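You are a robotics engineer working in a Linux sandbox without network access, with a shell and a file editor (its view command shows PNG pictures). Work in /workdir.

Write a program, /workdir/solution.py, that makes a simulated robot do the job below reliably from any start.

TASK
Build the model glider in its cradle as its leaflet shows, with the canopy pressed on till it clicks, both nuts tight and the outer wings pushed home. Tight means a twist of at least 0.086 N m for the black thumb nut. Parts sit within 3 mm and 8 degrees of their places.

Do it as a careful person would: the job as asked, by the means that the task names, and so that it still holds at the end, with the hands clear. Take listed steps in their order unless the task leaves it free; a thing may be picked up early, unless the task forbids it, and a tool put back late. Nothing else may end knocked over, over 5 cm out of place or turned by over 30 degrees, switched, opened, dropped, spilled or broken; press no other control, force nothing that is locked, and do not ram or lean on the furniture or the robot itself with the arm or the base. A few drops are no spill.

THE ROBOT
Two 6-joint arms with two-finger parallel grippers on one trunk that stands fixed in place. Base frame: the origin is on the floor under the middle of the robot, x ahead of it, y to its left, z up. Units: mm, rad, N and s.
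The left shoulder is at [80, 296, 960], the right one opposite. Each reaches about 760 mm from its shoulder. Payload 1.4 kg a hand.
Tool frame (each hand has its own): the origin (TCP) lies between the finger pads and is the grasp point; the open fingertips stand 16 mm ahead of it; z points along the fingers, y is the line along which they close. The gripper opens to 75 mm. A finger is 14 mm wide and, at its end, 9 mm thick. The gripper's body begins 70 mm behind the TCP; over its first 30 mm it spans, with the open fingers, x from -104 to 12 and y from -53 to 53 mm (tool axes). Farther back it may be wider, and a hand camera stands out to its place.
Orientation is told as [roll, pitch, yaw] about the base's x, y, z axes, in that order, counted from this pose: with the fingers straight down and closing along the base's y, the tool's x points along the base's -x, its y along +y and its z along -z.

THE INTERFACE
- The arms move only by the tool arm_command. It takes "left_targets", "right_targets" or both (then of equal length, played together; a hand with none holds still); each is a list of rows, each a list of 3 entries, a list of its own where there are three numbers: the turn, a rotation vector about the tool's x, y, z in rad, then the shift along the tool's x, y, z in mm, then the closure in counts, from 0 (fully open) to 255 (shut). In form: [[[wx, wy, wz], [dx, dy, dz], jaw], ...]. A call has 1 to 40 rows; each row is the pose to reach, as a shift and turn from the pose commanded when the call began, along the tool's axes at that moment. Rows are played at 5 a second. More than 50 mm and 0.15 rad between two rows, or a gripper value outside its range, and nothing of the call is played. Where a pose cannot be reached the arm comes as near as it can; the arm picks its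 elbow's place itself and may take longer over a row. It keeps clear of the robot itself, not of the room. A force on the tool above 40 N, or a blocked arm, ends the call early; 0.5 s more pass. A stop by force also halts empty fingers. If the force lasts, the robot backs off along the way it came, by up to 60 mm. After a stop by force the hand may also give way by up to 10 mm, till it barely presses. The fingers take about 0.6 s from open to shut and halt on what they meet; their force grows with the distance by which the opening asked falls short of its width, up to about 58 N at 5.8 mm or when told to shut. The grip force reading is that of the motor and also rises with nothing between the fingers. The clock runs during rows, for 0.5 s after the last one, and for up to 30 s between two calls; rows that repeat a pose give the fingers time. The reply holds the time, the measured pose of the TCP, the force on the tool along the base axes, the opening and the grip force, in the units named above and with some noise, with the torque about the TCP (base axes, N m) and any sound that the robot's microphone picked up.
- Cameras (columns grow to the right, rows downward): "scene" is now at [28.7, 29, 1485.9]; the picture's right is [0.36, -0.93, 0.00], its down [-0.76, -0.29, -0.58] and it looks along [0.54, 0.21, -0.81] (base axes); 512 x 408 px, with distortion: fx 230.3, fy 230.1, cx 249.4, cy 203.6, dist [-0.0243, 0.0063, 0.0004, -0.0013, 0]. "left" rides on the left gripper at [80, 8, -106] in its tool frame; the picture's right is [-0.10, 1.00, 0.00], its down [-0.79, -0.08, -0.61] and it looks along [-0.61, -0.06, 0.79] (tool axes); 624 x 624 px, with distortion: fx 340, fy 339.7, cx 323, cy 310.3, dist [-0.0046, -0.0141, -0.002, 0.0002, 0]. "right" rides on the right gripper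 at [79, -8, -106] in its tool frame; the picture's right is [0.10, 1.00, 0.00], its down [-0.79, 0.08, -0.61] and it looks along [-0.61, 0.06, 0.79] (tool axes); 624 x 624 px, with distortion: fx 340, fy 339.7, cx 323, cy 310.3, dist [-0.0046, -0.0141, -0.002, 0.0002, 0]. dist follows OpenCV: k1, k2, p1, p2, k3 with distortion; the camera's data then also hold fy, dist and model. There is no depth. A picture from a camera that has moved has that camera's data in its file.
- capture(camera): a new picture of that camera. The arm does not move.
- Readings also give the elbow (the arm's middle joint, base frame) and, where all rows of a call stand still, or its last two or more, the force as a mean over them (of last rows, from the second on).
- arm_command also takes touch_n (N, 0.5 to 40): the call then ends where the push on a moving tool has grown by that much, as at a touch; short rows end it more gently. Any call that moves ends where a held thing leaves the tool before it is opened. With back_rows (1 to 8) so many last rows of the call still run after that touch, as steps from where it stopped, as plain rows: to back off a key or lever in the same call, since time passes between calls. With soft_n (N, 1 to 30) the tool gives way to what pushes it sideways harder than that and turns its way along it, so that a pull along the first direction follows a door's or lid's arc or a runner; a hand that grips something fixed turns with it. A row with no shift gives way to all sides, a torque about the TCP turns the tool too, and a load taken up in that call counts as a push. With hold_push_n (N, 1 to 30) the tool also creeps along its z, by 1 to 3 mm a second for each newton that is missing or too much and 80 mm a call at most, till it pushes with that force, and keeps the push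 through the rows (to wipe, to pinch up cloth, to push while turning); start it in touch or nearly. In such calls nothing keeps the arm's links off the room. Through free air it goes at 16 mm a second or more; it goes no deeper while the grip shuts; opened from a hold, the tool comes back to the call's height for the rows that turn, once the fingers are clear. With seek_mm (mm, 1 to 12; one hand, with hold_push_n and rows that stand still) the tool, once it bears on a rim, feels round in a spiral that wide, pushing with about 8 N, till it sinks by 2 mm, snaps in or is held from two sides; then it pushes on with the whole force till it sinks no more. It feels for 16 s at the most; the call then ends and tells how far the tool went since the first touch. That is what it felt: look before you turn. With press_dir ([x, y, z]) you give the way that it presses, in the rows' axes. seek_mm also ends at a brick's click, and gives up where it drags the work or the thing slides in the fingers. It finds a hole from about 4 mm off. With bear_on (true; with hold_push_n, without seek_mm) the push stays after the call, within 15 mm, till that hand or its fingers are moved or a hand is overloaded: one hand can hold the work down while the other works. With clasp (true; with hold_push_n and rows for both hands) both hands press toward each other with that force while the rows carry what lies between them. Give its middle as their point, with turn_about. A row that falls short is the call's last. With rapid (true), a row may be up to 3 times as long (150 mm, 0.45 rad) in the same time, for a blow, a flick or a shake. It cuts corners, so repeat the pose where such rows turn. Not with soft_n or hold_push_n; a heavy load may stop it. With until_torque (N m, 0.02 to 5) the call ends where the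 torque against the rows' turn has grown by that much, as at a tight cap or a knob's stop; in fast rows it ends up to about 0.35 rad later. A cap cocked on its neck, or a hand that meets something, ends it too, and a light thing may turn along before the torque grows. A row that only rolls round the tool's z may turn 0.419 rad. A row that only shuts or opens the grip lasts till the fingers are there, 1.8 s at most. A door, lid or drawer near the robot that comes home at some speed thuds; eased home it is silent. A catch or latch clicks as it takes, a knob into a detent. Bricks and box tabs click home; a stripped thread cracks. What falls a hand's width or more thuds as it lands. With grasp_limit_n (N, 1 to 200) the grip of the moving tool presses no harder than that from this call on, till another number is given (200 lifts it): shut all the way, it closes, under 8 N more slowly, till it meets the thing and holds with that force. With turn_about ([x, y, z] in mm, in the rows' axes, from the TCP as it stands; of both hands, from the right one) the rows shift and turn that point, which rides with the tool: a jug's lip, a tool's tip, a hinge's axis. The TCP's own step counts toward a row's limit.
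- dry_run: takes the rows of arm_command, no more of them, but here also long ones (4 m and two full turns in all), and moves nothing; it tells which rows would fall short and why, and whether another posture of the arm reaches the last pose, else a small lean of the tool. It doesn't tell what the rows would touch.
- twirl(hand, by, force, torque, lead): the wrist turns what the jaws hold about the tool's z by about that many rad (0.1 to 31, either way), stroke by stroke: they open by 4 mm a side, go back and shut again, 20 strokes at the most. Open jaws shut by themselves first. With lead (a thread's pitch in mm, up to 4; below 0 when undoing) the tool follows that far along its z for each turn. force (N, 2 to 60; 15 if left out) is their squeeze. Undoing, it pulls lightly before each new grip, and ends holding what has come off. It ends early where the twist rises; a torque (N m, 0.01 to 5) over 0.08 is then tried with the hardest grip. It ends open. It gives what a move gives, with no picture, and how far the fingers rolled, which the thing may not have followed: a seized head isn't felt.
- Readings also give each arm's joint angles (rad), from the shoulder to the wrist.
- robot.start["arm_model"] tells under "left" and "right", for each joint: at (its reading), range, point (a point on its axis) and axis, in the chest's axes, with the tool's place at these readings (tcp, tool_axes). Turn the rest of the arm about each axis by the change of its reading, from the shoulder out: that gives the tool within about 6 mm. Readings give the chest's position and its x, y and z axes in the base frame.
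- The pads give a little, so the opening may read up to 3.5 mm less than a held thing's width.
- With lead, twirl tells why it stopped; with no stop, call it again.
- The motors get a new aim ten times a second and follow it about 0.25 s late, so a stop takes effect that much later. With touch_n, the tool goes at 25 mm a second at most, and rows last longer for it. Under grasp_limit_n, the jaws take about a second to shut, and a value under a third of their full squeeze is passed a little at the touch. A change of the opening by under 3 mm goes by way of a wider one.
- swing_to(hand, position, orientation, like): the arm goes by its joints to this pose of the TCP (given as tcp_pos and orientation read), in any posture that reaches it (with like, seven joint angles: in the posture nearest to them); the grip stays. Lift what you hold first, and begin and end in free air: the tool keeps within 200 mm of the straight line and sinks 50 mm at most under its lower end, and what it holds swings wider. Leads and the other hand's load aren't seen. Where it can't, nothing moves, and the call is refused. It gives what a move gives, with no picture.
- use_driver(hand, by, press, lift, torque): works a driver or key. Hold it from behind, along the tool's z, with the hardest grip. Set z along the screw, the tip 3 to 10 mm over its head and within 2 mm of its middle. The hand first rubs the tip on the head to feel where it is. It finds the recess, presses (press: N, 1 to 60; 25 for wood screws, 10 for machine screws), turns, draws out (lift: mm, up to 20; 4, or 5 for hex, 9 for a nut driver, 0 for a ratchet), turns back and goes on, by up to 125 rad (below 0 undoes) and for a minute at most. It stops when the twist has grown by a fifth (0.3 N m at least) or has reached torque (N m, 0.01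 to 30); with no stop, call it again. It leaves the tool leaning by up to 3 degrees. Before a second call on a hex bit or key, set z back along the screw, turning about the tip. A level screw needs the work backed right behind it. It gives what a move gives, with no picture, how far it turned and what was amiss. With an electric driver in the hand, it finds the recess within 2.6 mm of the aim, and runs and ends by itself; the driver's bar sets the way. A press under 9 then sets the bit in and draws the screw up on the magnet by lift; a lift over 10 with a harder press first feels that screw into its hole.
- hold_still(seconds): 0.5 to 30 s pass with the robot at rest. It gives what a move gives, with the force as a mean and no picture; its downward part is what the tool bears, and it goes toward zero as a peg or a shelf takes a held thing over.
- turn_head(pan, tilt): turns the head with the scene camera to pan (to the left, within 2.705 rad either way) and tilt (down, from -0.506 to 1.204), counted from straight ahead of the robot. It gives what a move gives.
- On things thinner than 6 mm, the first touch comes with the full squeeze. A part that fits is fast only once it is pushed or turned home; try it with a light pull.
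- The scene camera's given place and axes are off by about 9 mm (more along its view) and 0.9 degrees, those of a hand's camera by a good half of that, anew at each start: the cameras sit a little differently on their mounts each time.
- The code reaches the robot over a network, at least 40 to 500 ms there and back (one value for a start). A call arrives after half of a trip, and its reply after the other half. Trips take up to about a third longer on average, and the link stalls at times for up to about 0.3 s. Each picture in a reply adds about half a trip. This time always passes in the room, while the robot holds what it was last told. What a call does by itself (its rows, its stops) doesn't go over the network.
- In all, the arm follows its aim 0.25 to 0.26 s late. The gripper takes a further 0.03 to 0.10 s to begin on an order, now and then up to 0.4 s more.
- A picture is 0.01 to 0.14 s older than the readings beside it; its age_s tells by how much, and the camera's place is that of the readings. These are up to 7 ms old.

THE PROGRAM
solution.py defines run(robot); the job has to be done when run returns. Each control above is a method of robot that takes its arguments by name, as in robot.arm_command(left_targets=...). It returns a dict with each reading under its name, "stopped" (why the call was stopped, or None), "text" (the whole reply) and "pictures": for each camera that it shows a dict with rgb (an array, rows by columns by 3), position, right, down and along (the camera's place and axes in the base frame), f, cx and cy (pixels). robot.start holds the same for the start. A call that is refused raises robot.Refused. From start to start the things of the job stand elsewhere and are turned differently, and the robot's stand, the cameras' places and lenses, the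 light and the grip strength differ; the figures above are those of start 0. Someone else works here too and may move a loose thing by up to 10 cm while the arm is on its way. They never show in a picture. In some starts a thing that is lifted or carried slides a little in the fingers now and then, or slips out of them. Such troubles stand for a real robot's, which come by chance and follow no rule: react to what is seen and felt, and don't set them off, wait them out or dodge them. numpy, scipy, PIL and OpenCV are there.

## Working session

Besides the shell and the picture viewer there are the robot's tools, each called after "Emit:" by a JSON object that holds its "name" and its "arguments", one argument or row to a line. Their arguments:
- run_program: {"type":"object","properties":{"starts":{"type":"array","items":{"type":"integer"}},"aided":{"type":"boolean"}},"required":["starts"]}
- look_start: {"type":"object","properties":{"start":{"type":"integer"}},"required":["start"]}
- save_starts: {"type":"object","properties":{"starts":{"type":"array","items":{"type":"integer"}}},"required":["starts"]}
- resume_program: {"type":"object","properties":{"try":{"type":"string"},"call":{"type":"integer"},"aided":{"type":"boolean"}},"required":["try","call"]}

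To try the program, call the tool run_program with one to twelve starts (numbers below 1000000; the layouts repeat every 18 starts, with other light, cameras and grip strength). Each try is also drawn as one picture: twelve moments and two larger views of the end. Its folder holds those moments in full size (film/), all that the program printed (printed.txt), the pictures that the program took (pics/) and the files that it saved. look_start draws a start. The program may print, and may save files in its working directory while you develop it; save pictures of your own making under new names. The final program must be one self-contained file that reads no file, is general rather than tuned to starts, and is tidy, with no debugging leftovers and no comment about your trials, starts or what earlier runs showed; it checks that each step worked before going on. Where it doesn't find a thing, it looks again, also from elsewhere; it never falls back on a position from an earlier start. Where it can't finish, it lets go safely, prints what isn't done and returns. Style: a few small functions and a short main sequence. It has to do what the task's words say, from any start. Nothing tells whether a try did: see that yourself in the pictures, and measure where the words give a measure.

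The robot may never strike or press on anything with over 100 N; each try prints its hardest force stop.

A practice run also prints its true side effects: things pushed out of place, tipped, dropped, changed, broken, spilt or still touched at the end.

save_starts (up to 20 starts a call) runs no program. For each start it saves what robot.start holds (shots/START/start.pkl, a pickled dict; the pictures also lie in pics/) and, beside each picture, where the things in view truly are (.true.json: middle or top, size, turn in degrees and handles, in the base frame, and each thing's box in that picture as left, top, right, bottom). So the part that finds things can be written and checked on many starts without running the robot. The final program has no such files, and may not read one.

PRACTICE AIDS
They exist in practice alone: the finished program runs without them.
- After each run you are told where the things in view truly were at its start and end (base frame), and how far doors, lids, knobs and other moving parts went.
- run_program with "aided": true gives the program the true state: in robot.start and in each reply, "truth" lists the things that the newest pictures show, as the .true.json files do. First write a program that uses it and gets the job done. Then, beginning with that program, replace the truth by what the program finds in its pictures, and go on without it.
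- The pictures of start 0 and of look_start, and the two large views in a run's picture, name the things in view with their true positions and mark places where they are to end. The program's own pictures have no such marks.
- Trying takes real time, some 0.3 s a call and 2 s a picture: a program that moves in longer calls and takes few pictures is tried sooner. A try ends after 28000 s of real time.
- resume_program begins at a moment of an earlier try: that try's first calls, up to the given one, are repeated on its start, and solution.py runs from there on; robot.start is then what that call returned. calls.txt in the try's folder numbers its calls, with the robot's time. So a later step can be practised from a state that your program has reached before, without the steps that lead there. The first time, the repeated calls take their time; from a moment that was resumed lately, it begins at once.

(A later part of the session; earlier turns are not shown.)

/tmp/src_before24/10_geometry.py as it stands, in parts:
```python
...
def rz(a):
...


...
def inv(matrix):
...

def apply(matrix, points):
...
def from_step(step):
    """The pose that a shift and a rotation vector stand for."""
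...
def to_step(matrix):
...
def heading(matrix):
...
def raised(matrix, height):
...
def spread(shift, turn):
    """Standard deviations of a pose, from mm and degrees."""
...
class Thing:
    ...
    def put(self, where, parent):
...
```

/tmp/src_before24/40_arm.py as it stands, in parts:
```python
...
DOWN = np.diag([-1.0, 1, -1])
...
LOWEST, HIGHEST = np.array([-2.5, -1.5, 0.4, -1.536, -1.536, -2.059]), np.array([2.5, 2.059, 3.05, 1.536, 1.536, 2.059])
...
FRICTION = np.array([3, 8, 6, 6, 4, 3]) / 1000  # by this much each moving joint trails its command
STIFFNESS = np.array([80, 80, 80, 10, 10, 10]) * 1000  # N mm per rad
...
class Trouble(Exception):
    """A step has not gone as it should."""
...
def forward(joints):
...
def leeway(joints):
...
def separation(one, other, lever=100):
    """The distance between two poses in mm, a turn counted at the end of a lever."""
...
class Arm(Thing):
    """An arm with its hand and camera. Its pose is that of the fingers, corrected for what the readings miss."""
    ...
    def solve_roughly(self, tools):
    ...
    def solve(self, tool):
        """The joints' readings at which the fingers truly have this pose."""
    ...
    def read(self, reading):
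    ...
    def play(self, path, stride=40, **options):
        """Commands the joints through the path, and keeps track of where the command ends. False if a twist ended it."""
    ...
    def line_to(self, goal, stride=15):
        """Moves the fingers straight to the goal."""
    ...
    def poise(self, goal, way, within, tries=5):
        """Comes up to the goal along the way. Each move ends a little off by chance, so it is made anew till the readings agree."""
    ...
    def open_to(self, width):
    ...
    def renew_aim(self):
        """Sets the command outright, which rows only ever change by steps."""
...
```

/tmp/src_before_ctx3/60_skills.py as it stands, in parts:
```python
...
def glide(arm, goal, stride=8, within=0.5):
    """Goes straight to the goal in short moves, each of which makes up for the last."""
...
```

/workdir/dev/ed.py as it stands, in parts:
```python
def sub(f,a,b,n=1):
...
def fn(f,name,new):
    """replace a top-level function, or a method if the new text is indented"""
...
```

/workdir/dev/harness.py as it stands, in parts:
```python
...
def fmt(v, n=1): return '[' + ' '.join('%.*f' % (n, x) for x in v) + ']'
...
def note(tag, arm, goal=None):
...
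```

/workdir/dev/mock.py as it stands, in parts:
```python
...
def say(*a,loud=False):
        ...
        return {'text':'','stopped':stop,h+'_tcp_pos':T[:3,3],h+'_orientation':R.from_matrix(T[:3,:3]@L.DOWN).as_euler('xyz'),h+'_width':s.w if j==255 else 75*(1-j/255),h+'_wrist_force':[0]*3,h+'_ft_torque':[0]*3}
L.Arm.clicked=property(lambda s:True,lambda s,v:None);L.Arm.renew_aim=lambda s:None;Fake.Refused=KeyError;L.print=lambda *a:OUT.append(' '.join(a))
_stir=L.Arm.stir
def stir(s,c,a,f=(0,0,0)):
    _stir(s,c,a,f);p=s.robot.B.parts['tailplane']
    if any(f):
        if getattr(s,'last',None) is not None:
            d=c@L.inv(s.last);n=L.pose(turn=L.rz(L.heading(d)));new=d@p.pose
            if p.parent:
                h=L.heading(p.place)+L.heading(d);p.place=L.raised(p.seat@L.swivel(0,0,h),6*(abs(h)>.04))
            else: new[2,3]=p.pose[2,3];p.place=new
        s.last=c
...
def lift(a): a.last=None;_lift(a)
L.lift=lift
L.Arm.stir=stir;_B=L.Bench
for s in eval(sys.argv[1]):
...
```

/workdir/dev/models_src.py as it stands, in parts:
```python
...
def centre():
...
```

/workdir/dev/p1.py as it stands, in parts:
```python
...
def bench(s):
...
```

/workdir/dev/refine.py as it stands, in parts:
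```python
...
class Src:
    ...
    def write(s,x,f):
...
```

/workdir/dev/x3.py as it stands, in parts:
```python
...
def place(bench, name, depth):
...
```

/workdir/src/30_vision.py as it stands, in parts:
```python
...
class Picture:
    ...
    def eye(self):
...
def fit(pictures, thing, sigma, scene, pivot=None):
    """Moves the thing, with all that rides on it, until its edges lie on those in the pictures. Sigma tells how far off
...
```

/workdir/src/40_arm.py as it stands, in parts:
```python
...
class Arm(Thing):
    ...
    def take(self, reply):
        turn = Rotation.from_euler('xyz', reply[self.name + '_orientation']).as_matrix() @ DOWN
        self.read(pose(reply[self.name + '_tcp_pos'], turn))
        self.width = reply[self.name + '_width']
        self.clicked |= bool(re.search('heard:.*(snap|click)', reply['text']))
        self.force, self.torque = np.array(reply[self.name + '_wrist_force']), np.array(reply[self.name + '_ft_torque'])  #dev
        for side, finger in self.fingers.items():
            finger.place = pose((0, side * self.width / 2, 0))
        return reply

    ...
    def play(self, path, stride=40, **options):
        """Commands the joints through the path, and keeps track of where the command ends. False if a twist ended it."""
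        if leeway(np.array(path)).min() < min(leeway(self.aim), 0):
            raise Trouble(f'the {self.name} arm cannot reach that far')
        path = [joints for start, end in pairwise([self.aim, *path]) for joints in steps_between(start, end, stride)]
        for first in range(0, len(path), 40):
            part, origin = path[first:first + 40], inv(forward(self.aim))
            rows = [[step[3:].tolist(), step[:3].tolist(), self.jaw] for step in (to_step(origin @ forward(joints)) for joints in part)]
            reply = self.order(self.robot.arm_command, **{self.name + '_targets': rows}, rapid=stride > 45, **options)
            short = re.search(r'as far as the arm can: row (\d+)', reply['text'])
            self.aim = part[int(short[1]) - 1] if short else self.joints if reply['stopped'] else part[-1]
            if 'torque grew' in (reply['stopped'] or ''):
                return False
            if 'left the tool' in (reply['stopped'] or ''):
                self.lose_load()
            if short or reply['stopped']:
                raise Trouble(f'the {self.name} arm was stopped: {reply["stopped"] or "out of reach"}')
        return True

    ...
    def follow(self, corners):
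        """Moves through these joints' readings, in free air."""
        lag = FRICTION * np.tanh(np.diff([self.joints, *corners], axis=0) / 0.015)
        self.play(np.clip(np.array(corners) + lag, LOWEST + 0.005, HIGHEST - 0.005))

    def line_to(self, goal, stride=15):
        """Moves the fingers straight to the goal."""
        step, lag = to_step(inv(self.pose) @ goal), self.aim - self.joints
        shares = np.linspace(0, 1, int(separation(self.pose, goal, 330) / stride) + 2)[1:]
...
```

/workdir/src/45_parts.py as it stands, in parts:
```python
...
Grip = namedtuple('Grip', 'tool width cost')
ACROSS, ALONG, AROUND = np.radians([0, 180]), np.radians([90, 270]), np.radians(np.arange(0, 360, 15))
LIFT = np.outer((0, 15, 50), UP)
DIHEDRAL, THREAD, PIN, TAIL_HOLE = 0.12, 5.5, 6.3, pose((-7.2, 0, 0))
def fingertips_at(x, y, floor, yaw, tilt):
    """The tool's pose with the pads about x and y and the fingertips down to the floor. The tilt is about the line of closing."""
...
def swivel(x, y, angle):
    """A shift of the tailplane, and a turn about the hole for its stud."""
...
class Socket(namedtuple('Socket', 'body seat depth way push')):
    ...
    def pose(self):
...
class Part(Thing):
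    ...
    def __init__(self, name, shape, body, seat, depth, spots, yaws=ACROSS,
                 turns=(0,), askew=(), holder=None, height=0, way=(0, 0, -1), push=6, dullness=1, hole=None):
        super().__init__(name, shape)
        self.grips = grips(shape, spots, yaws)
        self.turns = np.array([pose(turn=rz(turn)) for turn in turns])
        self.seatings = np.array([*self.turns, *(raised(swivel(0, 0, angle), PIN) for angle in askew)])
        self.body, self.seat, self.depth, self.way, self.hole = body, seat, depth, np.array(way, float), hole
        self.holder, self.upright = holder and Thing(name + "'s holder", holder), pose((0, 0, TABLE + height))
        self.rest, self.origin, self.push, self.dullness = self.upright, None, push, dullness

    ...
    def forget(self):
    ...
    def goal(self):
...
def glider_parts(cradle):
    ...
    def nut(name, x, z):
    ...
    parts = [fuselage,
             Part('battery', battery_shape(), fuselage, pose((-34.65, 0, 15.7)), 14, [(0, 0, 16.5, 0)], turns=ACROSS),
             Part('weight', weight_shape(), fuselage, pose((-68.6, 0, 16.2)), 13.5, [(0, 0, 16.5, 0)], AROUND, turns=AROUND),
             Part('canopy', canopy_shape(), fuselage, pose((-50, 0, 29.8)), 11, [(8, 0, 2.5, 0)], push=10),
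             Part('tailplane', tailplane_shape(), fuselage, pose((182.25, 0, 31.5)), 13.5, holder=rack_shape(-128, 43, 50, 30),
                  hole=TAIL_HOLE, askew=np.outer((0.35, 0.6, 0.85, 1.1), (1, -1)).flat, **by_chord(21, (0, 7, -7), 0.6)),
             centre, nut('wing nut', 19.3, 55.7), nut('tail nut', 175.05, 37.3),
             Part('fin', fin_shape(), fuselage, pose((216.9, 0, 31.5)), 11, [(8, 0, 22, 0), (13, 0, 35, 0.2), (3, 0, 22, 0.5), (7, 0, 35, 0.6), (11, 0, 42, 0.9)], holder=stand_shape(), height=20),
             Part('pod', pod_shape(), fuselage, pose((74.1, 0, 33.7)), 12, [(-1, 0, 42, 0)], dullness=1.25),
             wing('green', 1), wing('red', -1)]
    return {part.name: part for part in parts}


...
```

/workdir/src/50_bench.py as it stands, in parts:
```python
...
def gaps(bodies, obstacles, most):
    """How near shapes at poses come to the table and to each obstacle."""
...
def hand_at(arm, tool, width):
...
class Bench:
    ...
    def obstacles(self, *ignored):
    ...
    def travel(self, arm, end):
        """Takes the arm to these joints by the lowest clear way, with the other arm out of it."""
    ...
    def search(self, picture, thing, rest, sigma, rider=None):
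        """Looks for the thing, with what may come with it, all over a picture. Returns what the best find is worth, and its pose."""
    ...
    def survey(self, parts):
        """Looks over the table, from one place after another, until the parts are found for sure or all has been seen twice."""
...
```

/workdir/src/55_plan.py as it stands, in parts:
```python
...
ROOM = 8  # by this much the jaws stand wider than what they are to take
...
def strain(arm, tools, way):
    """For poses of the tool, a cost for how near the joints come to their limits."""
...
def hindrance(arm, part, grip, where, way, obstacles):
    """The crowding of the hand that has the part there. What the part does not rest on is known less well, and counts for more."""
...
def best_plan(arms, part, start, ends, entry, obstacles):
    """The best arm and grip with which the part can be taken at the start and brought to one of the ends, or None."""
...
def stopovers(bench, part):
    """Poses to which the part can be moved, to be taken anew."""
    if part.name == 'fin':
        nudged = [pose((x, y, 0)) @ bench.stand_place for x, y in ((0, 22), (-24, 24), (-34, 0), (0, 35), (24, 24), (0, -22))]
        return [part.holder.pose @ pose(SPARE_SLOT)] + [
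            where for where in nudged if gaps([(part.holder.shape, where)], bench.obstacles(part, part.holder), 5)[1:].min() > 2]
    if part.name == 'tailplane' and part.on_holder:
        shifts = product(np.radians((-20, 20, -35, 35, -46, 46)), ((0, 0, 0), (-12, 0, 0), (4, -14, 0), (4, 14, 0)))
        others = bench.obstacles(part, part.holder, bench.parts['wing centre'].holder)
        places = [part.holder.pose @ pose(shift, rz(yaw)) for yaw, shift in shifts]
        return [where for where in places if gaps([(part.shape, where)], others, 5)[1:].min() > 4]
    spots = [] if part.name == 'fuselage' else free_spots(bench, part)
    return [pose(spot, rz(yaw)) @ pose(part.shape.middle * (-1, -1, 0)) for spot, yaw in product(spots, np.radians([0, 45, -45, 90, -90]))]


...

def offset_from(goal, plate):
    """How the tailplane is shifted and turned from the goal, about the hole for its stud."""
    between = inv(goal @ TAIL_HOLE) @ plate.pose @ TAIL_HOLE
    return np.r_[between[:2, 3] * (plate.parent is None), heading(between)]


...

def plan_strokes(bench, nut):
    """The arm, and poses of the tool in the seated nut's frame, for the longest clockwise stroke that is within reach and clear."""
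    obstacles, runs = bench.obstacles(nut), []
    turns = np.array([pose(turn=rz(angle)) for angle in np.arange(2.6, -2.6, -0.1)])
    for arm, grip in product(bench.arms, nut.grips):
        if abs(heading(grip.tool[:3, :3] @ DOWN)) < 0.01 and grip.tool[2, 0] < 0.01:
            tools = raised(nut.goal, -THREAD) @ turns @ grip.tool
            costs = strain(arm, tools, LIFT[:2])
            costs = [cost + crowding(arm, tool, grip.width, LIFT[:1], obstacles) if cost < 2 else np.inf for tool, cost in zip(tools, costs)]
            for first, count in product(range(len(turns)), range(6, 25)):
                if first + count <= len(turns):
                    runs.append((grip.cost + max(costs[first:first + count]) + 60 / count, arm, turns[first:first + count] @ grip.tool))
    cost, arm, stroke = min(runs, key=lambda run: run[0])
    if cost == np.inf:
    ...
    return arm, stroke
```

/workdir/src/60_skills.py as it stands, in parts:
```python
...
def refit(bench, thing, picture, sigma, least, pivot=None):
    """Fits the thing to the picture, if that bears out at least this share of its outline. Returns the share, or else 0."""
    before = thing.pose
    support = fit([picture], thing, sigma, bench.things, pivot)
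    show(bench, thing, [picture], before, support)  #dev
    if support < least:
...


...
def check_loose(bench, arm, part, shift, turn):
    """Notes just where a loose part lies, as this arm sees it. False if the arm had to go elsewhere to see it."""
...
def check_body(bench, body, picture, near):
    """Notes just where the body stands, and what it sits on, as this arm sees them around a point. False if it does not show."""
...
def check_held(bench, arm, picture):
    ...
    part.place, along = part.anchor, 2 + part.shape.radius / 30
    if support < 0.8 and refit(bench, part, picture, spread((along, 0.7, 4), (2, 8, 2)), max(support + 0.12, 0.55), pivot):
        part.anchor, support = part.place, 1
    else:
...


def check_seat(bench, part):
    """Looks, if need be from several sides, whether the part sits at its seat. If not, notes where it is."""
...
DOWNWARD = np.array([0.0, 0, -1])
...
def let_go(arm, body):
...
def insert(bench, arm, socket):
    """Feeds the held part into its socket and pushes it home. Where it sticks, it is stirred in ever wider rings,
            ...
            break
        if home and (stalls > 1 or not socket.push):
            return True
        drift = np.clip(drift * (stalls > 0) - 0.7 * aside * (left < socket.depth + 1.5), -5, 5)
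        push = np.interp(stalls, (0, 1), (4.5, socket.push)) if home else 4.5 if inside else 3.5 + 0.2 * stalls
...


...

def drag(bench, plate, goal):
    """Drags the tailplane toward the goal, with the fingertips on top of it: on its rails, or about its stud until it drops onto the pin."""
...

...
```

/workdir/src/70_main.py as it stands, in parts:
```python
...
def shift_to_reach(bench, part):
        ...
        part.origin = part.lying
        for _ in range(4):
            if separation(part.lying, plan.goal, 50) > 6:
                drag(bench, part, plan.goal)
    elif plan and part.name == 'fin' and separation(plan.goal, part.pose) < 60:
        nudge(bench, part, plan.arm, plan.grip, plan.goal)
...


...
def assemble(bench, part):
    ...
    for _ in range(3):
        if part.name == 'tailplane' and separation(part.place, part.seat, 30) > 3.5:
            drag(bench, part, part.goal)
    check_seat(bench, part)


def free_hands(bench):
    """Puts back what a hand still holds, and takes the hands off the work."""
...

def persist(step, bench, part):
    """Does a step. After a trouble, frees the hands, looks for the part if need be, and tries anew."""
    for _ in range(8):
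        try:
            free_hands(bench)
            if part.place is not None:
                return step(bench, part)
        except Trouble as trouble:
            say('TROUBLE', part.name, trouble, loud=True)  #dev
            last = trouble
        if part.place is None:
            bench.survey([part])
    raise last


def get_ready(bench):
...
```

View /tmp/m1.png

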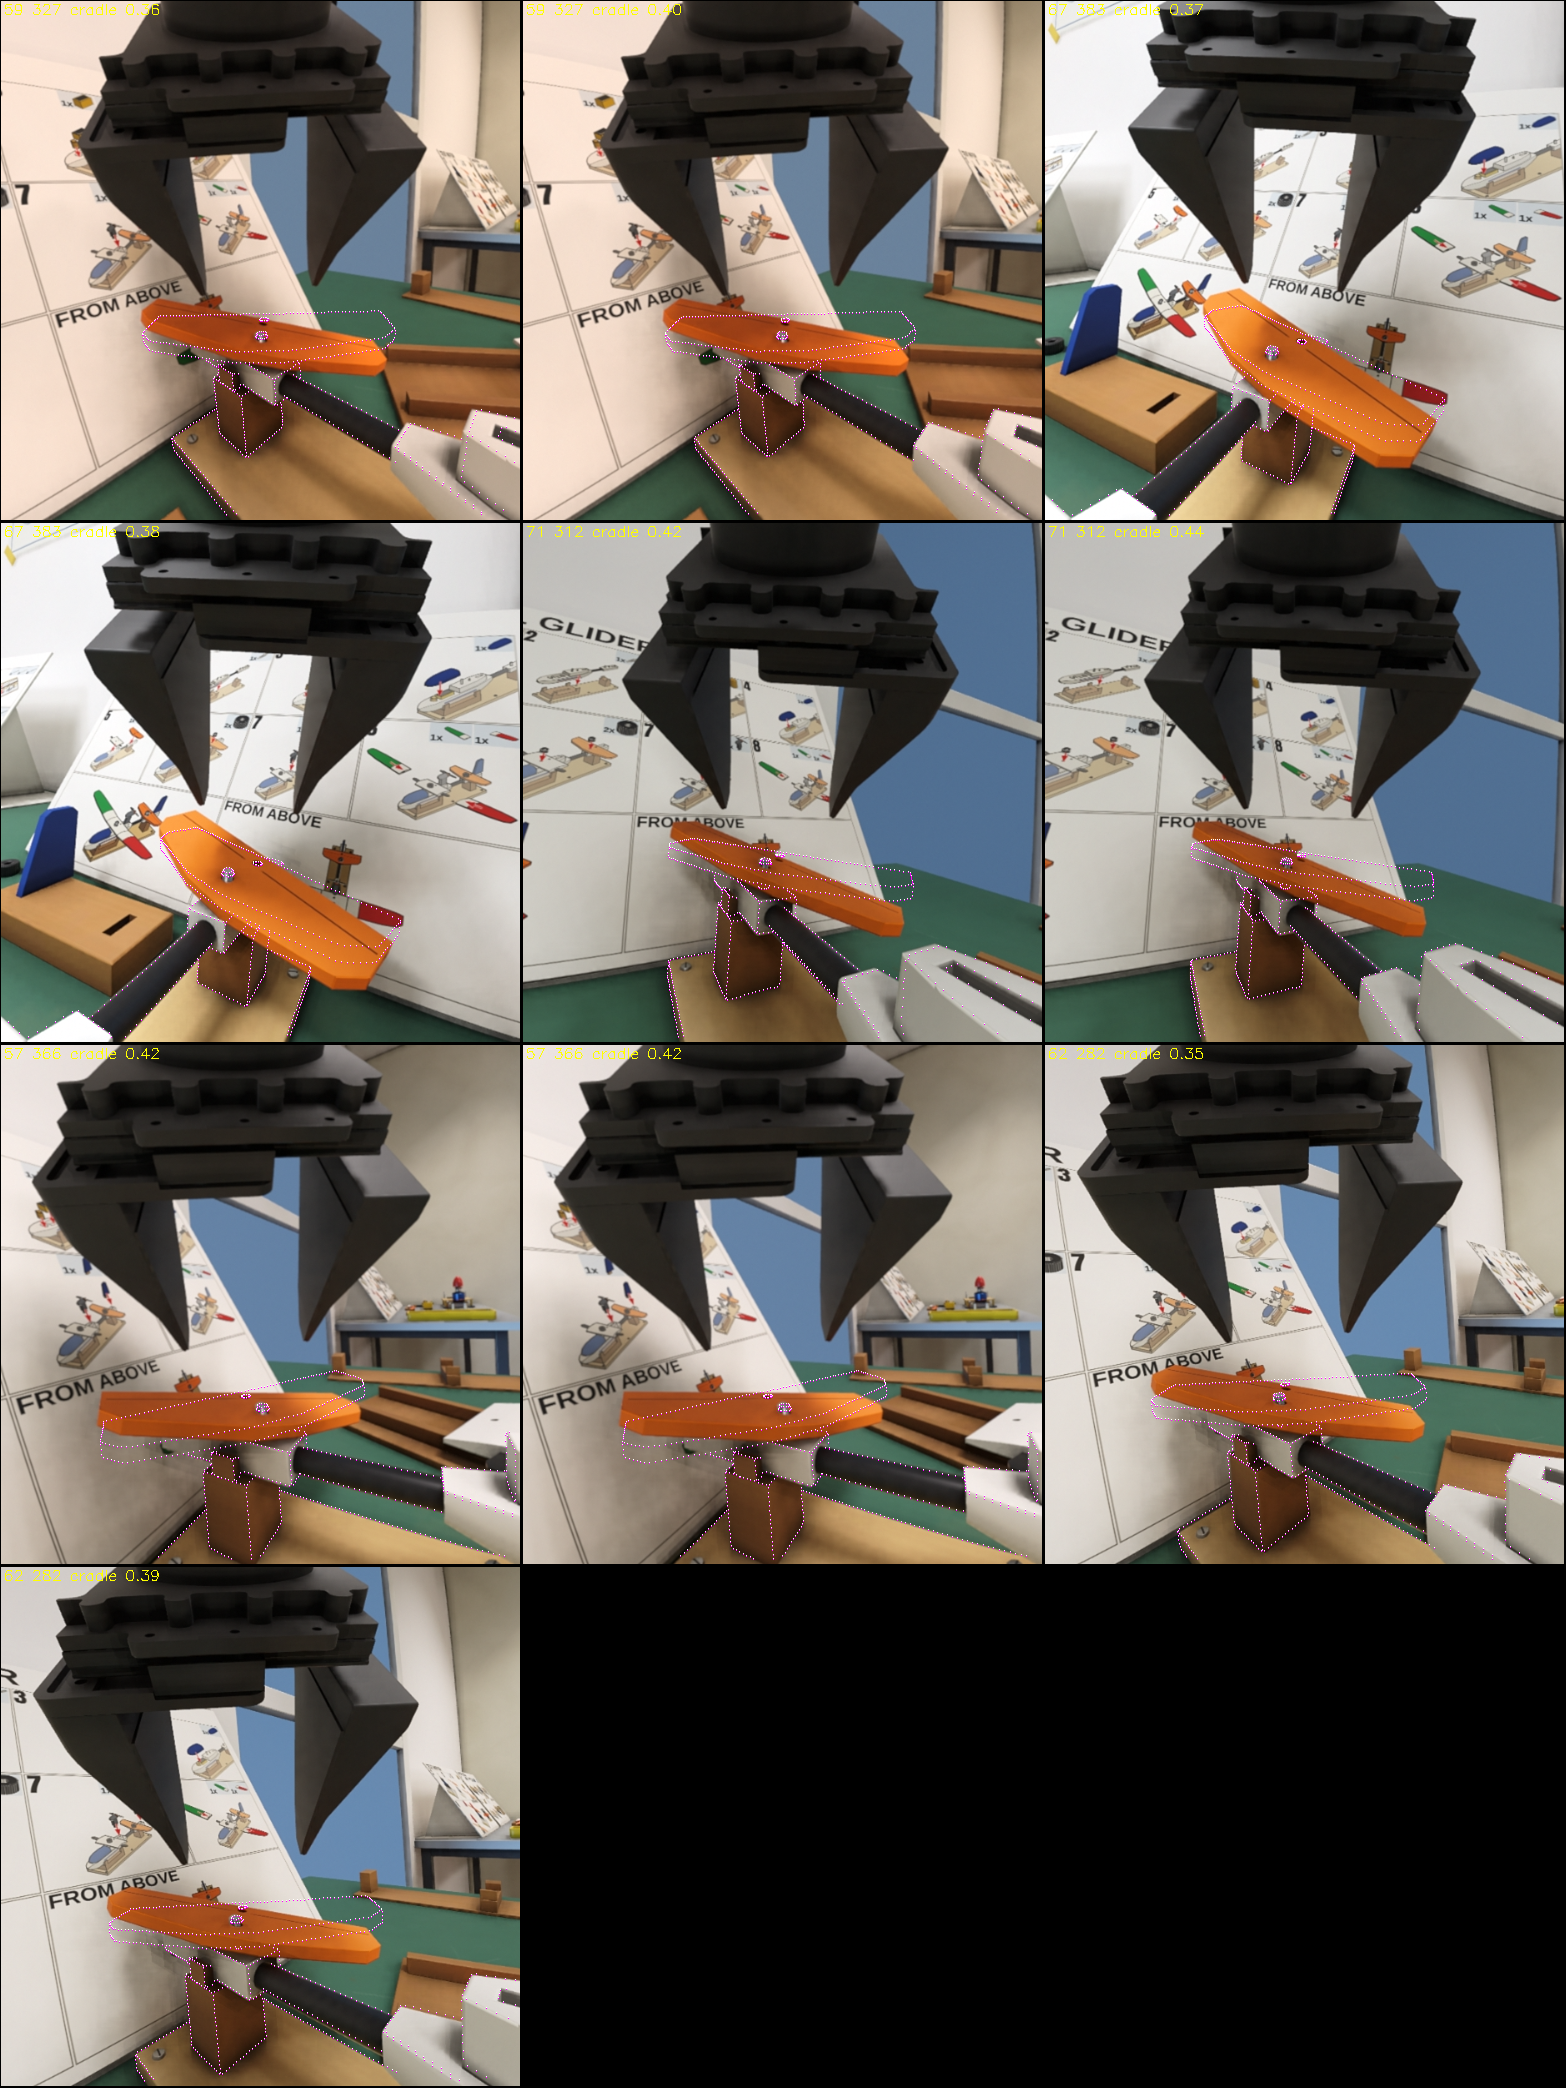

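```bash
cd /workdir; cp -r src /tmp/src_024; cat > /tmp/e.py <<'E'
import sys;sys.path.insert(0,'dev')
from ed import *
A,P,B,PL,S,M='src/40_arm.py','src/45_parts.py','src/50_bench.py','src/55_plan.py','src/60_skills.py','src/70_main.py'
sub(A,"""        self.clicked |= bool(re.search('heard:.*(snap|click)', reply['text']))
""","""        for sound in re.findall('snap|click|pop', ' '.join(re.findall('heard:.*', reply['text']))):
            self.clicked = sound != 'pop'
""")
sub(A,"""            self.aim = part[int(short[1]) - 1] if short else self.joints if reply['stopped'] else part[-1]
""","""            self.aim = self.joints if short or reply['stopped'] else part[-1]
            if short:
                self.renew_aim()
""")
sub(A,"short = re.search(r'as far as the arm can: row (\\d+)', reply['text'])","short = 'as far as the arm can' in reply['text']")
sub(A,"""        self.play(np.clip(np.array(corners) + lag, LOWEST + 0.005, HIGHEST - 0.005))
""","""        self.play(np.clip(np.array(corners) + lag, LOWEST + 0.005, HIGHEST - 0.005))
        if abs(self.aim - self.joints).max() > 0.06:
            say('DIVERGED', fmt((self.aim - self.joints) * 1000, 0), loud=True)  #dev
            self.renew_aim()
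""")
fn(A,'stir','''    def glide(self, tools, stride=40, force=(0, 0, 0), **options):
        """Takes the fingers through these poses, bearing with the force on what is there. False if a twist ended it."""
        levers = np.array([(forward(self.joints + 1e-4 * step) - forward(self.joints))[:3, 3] for step in np.eye(6)]) / 1e-4
        path = [self.solve(tool) + levers @ force / STIFFNESS for tool in tools]
        path = [joints for joints in path[:-1] if leeway(joints) > 0.01] + path[-1:]
        return self.play(path + FRICTION * np.tanh(np.diff([self.joints, *path], axis=0) / 0.001), stride, **options)

    def stir(self, centre, axes, force=(0, 0, 0)):
        """Goes twice round an ellipse with these half-axes, and back to its centre."""
        count = np.arange(1, 22)
        shifts = np.minimum(1, np.minimum(count, 21 - count) / 3)[:, None] * np.c_[np.cos(0.6 * count), np.sin(0.6 * count)] @ axes
        self.glide([pose(shift) @ centre for shift in shifts], force=force)
''')
fn(P,'swivel','''def swivel(angle):
    """A turn of the tailplane about the hole for its stud."""
    return TAIL_HOLE @ pose(turn=rz(angle)) @ inv(TAIL_HOLE)
''')
sub(P,'swivel(0, 0, angle)','swivel(angle)')
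sub(P,'push=6, dullness=1, hole=None)','push=6, dullness=1, roll=2, hole=None)')
sub(P,"self.rest, self.origin, self.push, self.dullness = self.upright, None, push, dullness","self.rest, self.origin, self.push, self.dullness, self.roll = self.upright, None, push, dullness, roll")
sub(P,'dullness=1.25)','dullness=1.25, roll=7)')
t=open(PL).read();a=t.index('def offset_from');b=t.index('def plan_strokes')
t=t[:a]+'''def plan_wrench(bench, plate, goal):
    """A plan to straddle the tailplane slantwise with the open fingers, and so to turn it on its rails as far toward the goal as may be."""
    straddled, turn = copy(plate), heading(inv(plate.pose) @ goal)
    straddled.grips = [Grip(fingertips_at(0, 0, 1.5, yaw + np.sign(turn) * skew, tilt), 75 - ROOM, tilt ** 2 - skew)
                       for yaw, skew, tilt in product(ALONG, np.radians(range(10, 45, 5)), np.radians(range(0, 61, 10)))]
    straddled.grips = [grip for grip in straddled.grips if gaps(hand_at(bench.arms[0], plate.pose @ grip.tool, 75), [plate], 4)[1] > 3.5]
    for share in (1, 0.6, 0.3):
        end = plate.pose @ from_step(share * to_step(inv(plate.pose) @ goal))
        plan = best_plan(bench.arms, straddled, plate.lying, end[None] @ pose(turn=rz(0.3 * np.sign(turn))), LIFT, bench.obstacles(plate))
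        if plan:
            return plan._replace(goal=end)
    raise Trouble(f'neither arm can turn the {plate.name}')


def plan_twist(bench, plate):
    """A plan to press on the tailplane with a fingertip on either side of its stud, and to twist it as far home as may be."""
    pressed, askew = copy(plate), heading(plate.place)
    pressed.grips = [Grip(TAIL_HOLE @ fingertips_at(0, 0, 7.5, yaw, tilt), 30 - ROOM, (tilt - 0.3) ** 2 + 3 * yaw ** 2)
                     for yaw, tilt in product(np.radians(range(-40, 41, 10)), np.radians(range(10, 61, 5)))]
    for end in (-0.15 * np.sign(askew), 0.3 * askew, 0.65 * askew):
        plan = best_plan(bench.arms, pressed, plate.goal @ swivel(askew), (plate.goal @ swivel(end))[None], LIFT, bench.obstacles(plate))
        if plan and (plan.cost < 4 or end * askew > 0.5 * askew ** 2):
            return plan._replace(goal=end)
    raise Trouble(f'neither arm can twist the {plate.name}')


'''+t[b:]
open(PL,'w').write(t)
sub(PL,"""        shifts = product(np.radians((-20, 20, -35, 35, -46, 46)), ((0, 0, 0), (-12, 0, 0), (4, -14, 0), (4, 14, 0)))
""","""        shifts = product(np.radians((-22, 22, -35, 35, -46, 46, -55, 55)), ((0, 0, 0), (-10, 0, 0), (10, 0, 0)))
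""")
sub(PL,"places = [part.holder.pose @ pose(shift, rz(yaw)) for yaw, shift in shifts]","places = [part.holder.pose @ pose(turn=rz(yaw)) @ pose(shift) for yaw, shift in shifts]")
sub(PL,"costs = strain(arm, tools, LIFT[:2])","costs = np.where(arm.solve_roughly(tools)[:, 2] > 0.72, strain(arm, tools, LIFT[:2]), np.inf)")
sub(S,"""    support = fit([picture], thing, sigma, bench.things, pivot)
""","""    support = fit([picture], thing, sigma, bench.things, pivot) * getattr(thing, 'dullness', 1)
""")
sub(S,"spread((along, 0.7, 4), (2, 8, 2)), max(support + 0.12, 0.55)","spread((along, 0.7, 4), (part.roll, 8, 2)), max(support + 0.1, 0.55)")
fn(S,'grasp','''def straddle(bench, part, arm, grip):
    """Brings the open fingers, by sight, round the part where it lies."""
    bench.travel(arm, arm.solve(raised(part.lying @ grip.tool, 50)))
    in_view = check_loose(bench, arm, part, 4, 4)
    if hindrance(arm, part, grip, part.lying, LIFT, bench.obstacles(part)) == np.inf:
        raise Trouble(f'there is no room to take the {part.name} that way')
    part.grips = [other._replace(cost=other.cost + 0.8 * (separation(other.tool, grip.tool) < 12)) for other in part.grips]
    arm.open_to(grip.width + ROOM + 4)
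    arm.poise(raised(part.pose @ grip.tool, 18), DOWNWARD, 1.5, 2)
    if in_view and not check_loose(bench, arm, part, 1.5, 1.5):
        arm.poise(raised(part.pose @ grip.tool, 18), DOWNWARD, 1.5, 2)
    arm.open_to(grip.width + ROOM)
    arm.poise(part.pose @ grip.tool, DOWNWARD, 0.7, 4)


def grasp(bench, part, arm, grip):
    """Shuts the fingers on the part where it lies."""
    straddle(bench, part, arm, grip)
    arm.open_to(0)
    note('shut %.1f' % grip.width, arm, part.pose @ grip.tool)  #dev
    if not -5 < arm.width - grip.width < 2:
        part.forget()
        raise Trouble(f'the fingers missed the {part.name}')
    off_centre = apply(inv(arm.pose), (part.pose @ grip.tool)[:3, 3])[1]
    part.origin = part.lying
    part.put(pose(-off_centre * arm.pose[:3, 1]) @ part.pose, arm)
    arm.load, part.anchor = part, part.place
''')
sub(S,"""        if home and (stalls > 1 or not socket.push):
            return True
""","""        if home and (stalls > 1 or not socket.push or arm.clicked):
            return True
""")
t=open(S).read();a=t.index('def drag(');
t=t[:a]+'''def wrench(bench, plate, goal):
    """Turns the tailplane on its rails toward the goal, with one finger at its leading edge and one at its trailing edge."""
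    _, arm, grip, end = plan_wrench(bench, plate, goal)
    say('WRENCH', arm.name, '%.1f' % _, fmt(to_step(grip.tool @ pose(turn=DOWN)) * (1, 1, 1, 57, 57, 57), 0), fmt(to_step(inv(plate.pose) @ end), 2), loud=True)  #dev
    straddle(bench, plate, arm, grip)
    start, step = plate.pose, to_step(inv(plate.pose) @ end)
    tools = [pose(turn=rz(angle)) @ grip.tool for angle in np.sign(step[5]) * np.arange(0, 1, 0.04)]
    slack = sum(gaps(hand_at(arm, start @ tool, 75), [plate], 1)[1] > 0 for tool in tools[:15])
    arm.glide([*(start @ tool for tool in tools[1:slack]), *(start @ from_step(share * step) @ tools[slack] for share in np.linspace(0, 1, 20))])
    note('wrenched %d' % slack, arm, end @ tools[slack])  #dev
    arm.glide([end @ tool for tool in tools[slack::-1]])
    lift(arm)
    plate.place = end
    check_loose(bench, arm, plate, 5, 8)
    say('WRENCHED', fmt(to_step(inv(goal) @ plate.pose), 2), loud=True)  #dev


def twist_home(bench, plate):
    """Twists the tailplane about its stud, with the fingertips on top of it, so that it drops onto the pin."""
    def look():
        check_body(bench, plate.body, arm.look(), plate.middle)
        if not refit(bench, plate, arm.picture, spread((1, 1, 3), (9, 7, 7)), 0.45, plate.pose @ TAIL_HOLE):
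            check_seat(bench, plate)
        say('TWIST', fmt(to_step(inv(plate.seat) @ plate.place) * (1, 1, 1, 57, 57, 57), 0), loud=True)  #dev

    _, arm, grip, end = plan_twist(bench, plate)
    say('TWISTPLAN', arm.name, '%.1f' % _, fmt(to_step(grip.tool @ pose(turn=DOWN)) * (1, 1, 1, 57, 57, 57), 0), '%.2f' % end, loud=True)  #dev
    bench.travel(arm, arm.solve(raised(plate.goal @ swivel(heading(plate.place)) @ grip.tool, 45)))
    look()
    start = heading(plate.place)
    arm.open_to(grip.width + ROOM)
    arm.poise(raised(plate.goal @ swivel(start) @ grip.tool, PIN + 4), DOWNWARD, 1.5, 2)
    for angle in [start, *sorted((a for a in np.r_[-1.2:-0.2:0.2, -0.14:0.15:0.07, 0.4:1.3:0.2] if (a - start) * (a - end) < 0), reverse=start > end), end]:
        tool = raised(plate.goal @ swivel(angle) @ grip.tool, -1.5 if abs(angle) < 0.15 else 1)
        arm.stir(tool, np.eye(3)[:2] * (2.2 if abs(angle) < 0.15 else 1), 2 * DOWNWARD)
        note('twist %.2f' % angle, arm, tool)  #dev
    arm.play([arm.joints])
    lift(arm)
    arm.open_to(75)
    plate.place = plate.seat @ (raised(swivel(end), PIN / 2) if start * end > 0 else pose())
    look()


def swing(arm, arc, end):
    """Turns the open hand round a nut, to that pose of the arc."""
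    start, step = np.argmin([separation(tool, arm.pose) for tool in arc]), max(1, len(arc) // 8)
    arm.glide([*(raised(arc[k], 3.5) for k in range(start, end, step if end > start else -step)), raised(arc[end], 1.5), arc[end]], 110)
    for _ in range(2):
        if separation(arm.pose, arc[end], 30) > 2:
            arm.line_to(arc[end])
    if separation(arm.pose, arc[end], 30) > 4.5:
        raise Trouble(f'the {arm.name} hand has caught on something')


def tighten(bench, nut):
    """Turns the nut down its stud, stroke by stroke, until it has thrice withstood a good twist."""
    arm, stroke = plan_strokes(bench, nut)
    tight = raised(nut.seat, -THREAD)
    easiest = leeway(arm.solve_roughly(raised(nut.goal @ stroke, 40))).argmax()
    bench.travel(arm, arm.solve(raised(nut.goal @ stroke[easiest], 35)))
    check_body(bench, nut.body, arm.look(), nut.goal[:3, 3])
    if not refit(bench, nut, arm.picture, spread((0.7, 0.7, 4), 1), 0.35):
        nut.forget()
        raise Trouble(f'the {nut.name} is not on its stud')
    slack = min(nut.place[2, 3] - tight[2, 3], THREAD)
    say('stroke', arm.name, len(stroke), fmt(to_step(stroke[0])), 'slack %.1f' % slack, loud=True)  #dev
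    arm.open_to(28)
    arm.poise(raised(nut.body.pose @ tight @ stroke[easiest], 4), DOWNWARD, 1, 2)
    turns, stops = 0, 0
    while stops < 3:
        arc = raised(nut.body.pose @ tight @ stroke, 0.5 + 0.7 * max(slack - turns, 0))
        swing(arm, arc, 0)
        arm.open_to(0)
        note('shut', arm, arc[0])  #dev
        if turns > 10 or not 14 < arm.width < 19:
            raise Trouble(f'the {nut.name} does not come tight')
        before, path = arm.pose, raised(arc[[*range(1, len(arc)), -1]], -2)
        ran_on = arm.glide(path, 17, until_torque=0.25) if stops else arm.glide(path, until_torque=0.15)
        angle = heading(before @ inv(arm.pose))
        turns, stops = turns + angle / (2 * np.pi), 0 if ran_on else 1 if angle > 0.6 else stops + 1
        note('turned %.2f %d' % (turns, stops), arm, arc[-1])  #dev
        arm.open_to(27)
    say('turned %.2f' % turns, loud=True)  #dev
    swing(arm, raised(arc, 2), easiest)
    let_go(arm, None)
'''
open(S,'w').write(t)
sub(M,"""        for _ in range(4):
            if separation(part.lying, plan.goal, 50) > 6:
                drag(bench, part, plan.goal)
""","""        for _ in range(4):
            if heading(inv(part.lying) @ plan.goal) * np.sign(heading(inv(part.origin) @ plan.goal)) > 0.08:
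                wrench(bench, part, plan.goal)
""")
sub(M,"""        if part.name == 'tailplane' and separation(part.place, part.seat, 30) > 3.5:
            drag(bench, part, part.goal)
""","""        if part.name == 'tailplane' and part.parent and separation(part.place, part.seat, 30) > 3.2:
            twist_home(bench, part)
""")
fn(M,'persist','''def persist(step, bench, part):
    """Does a step. After a trouble, frees the hands, looks for the part if need be, and tries anew."""
    for _ in range(10):
        try:
            free_hands(bench)
            if part.place is None:
                bench.survey([part])
            return step(bench, part)
        except Trouble as trouble:
            say('TROUBLE', part.name, trouble, loud=True)  #dev
            last = trouble
            if 'could not be found' in str(trouble):
                break
    raise last
''')
t=open('dev/mock.py').read()
a=t.index('def stir(s,c,a');b=t.index('L.Arm.stir=stir;')
t=t[:a]+t[b+len('L.Arm.stir=stir;'):]
t=t.replace("'DRAG'","'WRENCH','TWISTPLAN'").replace("L.Arm.clicked=property(lambda s:True,lambda s,v:None)","L.Arm.clicked=property(lambda s:True,lambda s,v:None)")
open('dev/mock.py','w').write(t)
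E
python3 /tmp/e.py; export OMP_NUM_THREADS=1; (timeout 550 python3 dev/mock.py "[0,1,2,3,4,5,6,7,8]" > /tmp/ma.txt 2>&1 &) ; timeout 550 python3 dev/mock.py "range(9,18)" > /tmp/mb.txt 2>&1; sleep 25; cat /tmp/ma.txt /tmp/mb.txt | sed -E 's/STOPOVER (pod|fin|canopy|battery|tail nut)[^|]*\|//g' | cut -c1-700
```

```text
0 24s 111 calls   STOPOVER tailplane None 0.0 [0.0 0.0 0.0 0.0 0.0 1.0] | TROUBLE tailplane neither arm can turn the tailplane | STOPOVER tailplane None 0.0 [0.0 0.0 0.0 0.0 0.0 1.0] | TROUBLE tailplane neither arm can turn the tailplane | STOPOVER tailplane None 0.0 [0.0 0.0 0.0 0.0 0.0 1.0] | TROUBLE tailplane neither arm can turn the tailplane | STOPOVER tailplane None 0.0 [0.0 0.0 0.0 0.0 0.0 1.0] | TROUBLE tailplane neither arm can turn the tailplane | STOPOVER tailplane None 0.0 [0.0 0.0 0.0 0.0 0.0 1.0] | TROUBLE tailplane neither arm can turn the tailplane | STOPOVER tailplane None 0.0 [0.0 0.0 0.0 0.0 0.0 1.0] | TROUBLE tailplane neither arm can turn the tailplane | STOPOVER tailpla
1 17s 373 calls     TWISTPLAN left 3.8 [-15 -1 22 4 -50 9] 0.15 | st left24 | st left14
2 14s 348 calls  TWISTPLAN left 3.9 [-16 -3 22 10 -54 18] -0.72 | TWISTPLAN left 3.9 [-16 2 22 -5 -55 -9] -0.21 | TWISTPLAN right 3.7 [-14 -1 24 3 -40 10] 0.15 | st right24 | st right12
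3 15s 347 calls  TWISTPLAN left 3.7 [-15 -3 22 9 -49 19] -0.72 | TWISTPLAN left 3.8 [-15 -1 22 4 -50 9] 0.15 | st left24 | st left8
4 21s 352 calls    TWISTPLAN left 3.5 [-13 1 24 -3 -35 -10] 0.15 | st left24 | st left18
5 16s 329 calls   TWISTPLAN left 3.8 [-13 5 24 -14 -38 -38] -0.15 | st left24 | st left21
6 47s 109 calls   STOPOVER tailplane None 0.0 [-8.2 -5.7 0.0 0.0 0.0 0.6] | TROUBLE tailplane neither arm can turn the tailplane | STOPOVER tailplane None 0.0 [-8.2 -5.7 0.0 0.0 0.0 0.6] | TROUBLE tailplane neither arm can turn the tailplane | STOPOVER tailplane None 0.0 [-8.2 -5.7 0.0 0.0 0.0 0.6] | TROUBLE tailplane neither arm can turn the tailplane | STOPOVER tailplane None 0.0 [-8.2 -5.7 0.0 0.0 0.0 0.6] | TROUBLE tailplane neither arm can turn the tailplane | STOPOVER tailplane None 0.0 [-8.2 -5.7 0.0 0.0 0.0 0.6] | TROUBLE tailplane neither arm can turn the tailplane | STOPOVER tailplane None 0.0 [-8.2 -5.7 0.0 0.0 0.0 0.6] | TROUBLE tailplane neither arm can turn the tailplane | STOP
7 13s 351 calls   TWISTPLAN left 3.8 [-15 -1 22 4 -50 9] 0.15 | st left24 | st left8
8 15s 325 calls STOPOVER tailplane None 0.0 [0.0 0.0 0.0 0.0 0.0 -0.4] | WRENCH right 1.9 [-2 -7 18 24 -35 67] [0.00 0.00 0.00 0.00 0.00 -0.38] | TWISTPLAN left 3.8 [-15 -1 22 4 -50 9] 0.15 | st left24 | st left8
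9 15s 322 calls  TWISTPLAN left 3.7 [-14 1 24 -3 -40 -10] 0.15 | st right24 | st right17
10 16s 324 calls   TWISTPLAN left 3.3 [-13 0 24 0 -30 0] -0.15 | st left24 | st left24
11 23s 338 calls   TWISTPLAN left 3.7 [-14 1 24 -3 -40 -10] 0.15 | st right24 | st right17
12 21s 377 calls    TWISTPLAN left 3.9 [-16 -3 22 10 -54 18] -0.72 | TWISTPLAN left 3.9 [-16 2 22 -5 -55 -9] -0.21 | TWISTPLAN right 3.7 [-14 -1 24 3 -40 10] 0.15 | st right24 | st right12
13 16s 347 calls   STOPOVER tailplane None 0.0 [0.0 0.0 0.0 0.0 0.0 -0.4] | WRENCH right 2.2 [-1 -4 19 12 -17 69] [0.00 0.00 0.00 0.00 0.00 -0.38] | TWISTPLAN left 3.7 [-14 1 24 -3 -40 -10] 0.15 | st right24 | st right17
14 17s 298 calls  st right24 | st right24
15 23s 314 calls   st right24 | st right22
16 15s 317 calls   st right24 | st right22
17 14s 336 calls STOPOVER tailplane None 0.0 [0.0 0.0 0.0 0.0 0.0 -0.4] | WRENCH right 1.8 [-1 -4 19 13 -17 74] [0.00 0.00 0.00 0.00 0.00 -0.38] | TWISTPLAN left 3.9 [-16 -3 22 10 -54 18] -0.72 | TWISTPLAN left 3.9 [-16 2 22 -5 -55 -9] -0.21 | TWISTPLAN right 3.7 [-14 -1 24 3 -40 10] 0.15 | st right24 | st right12
```

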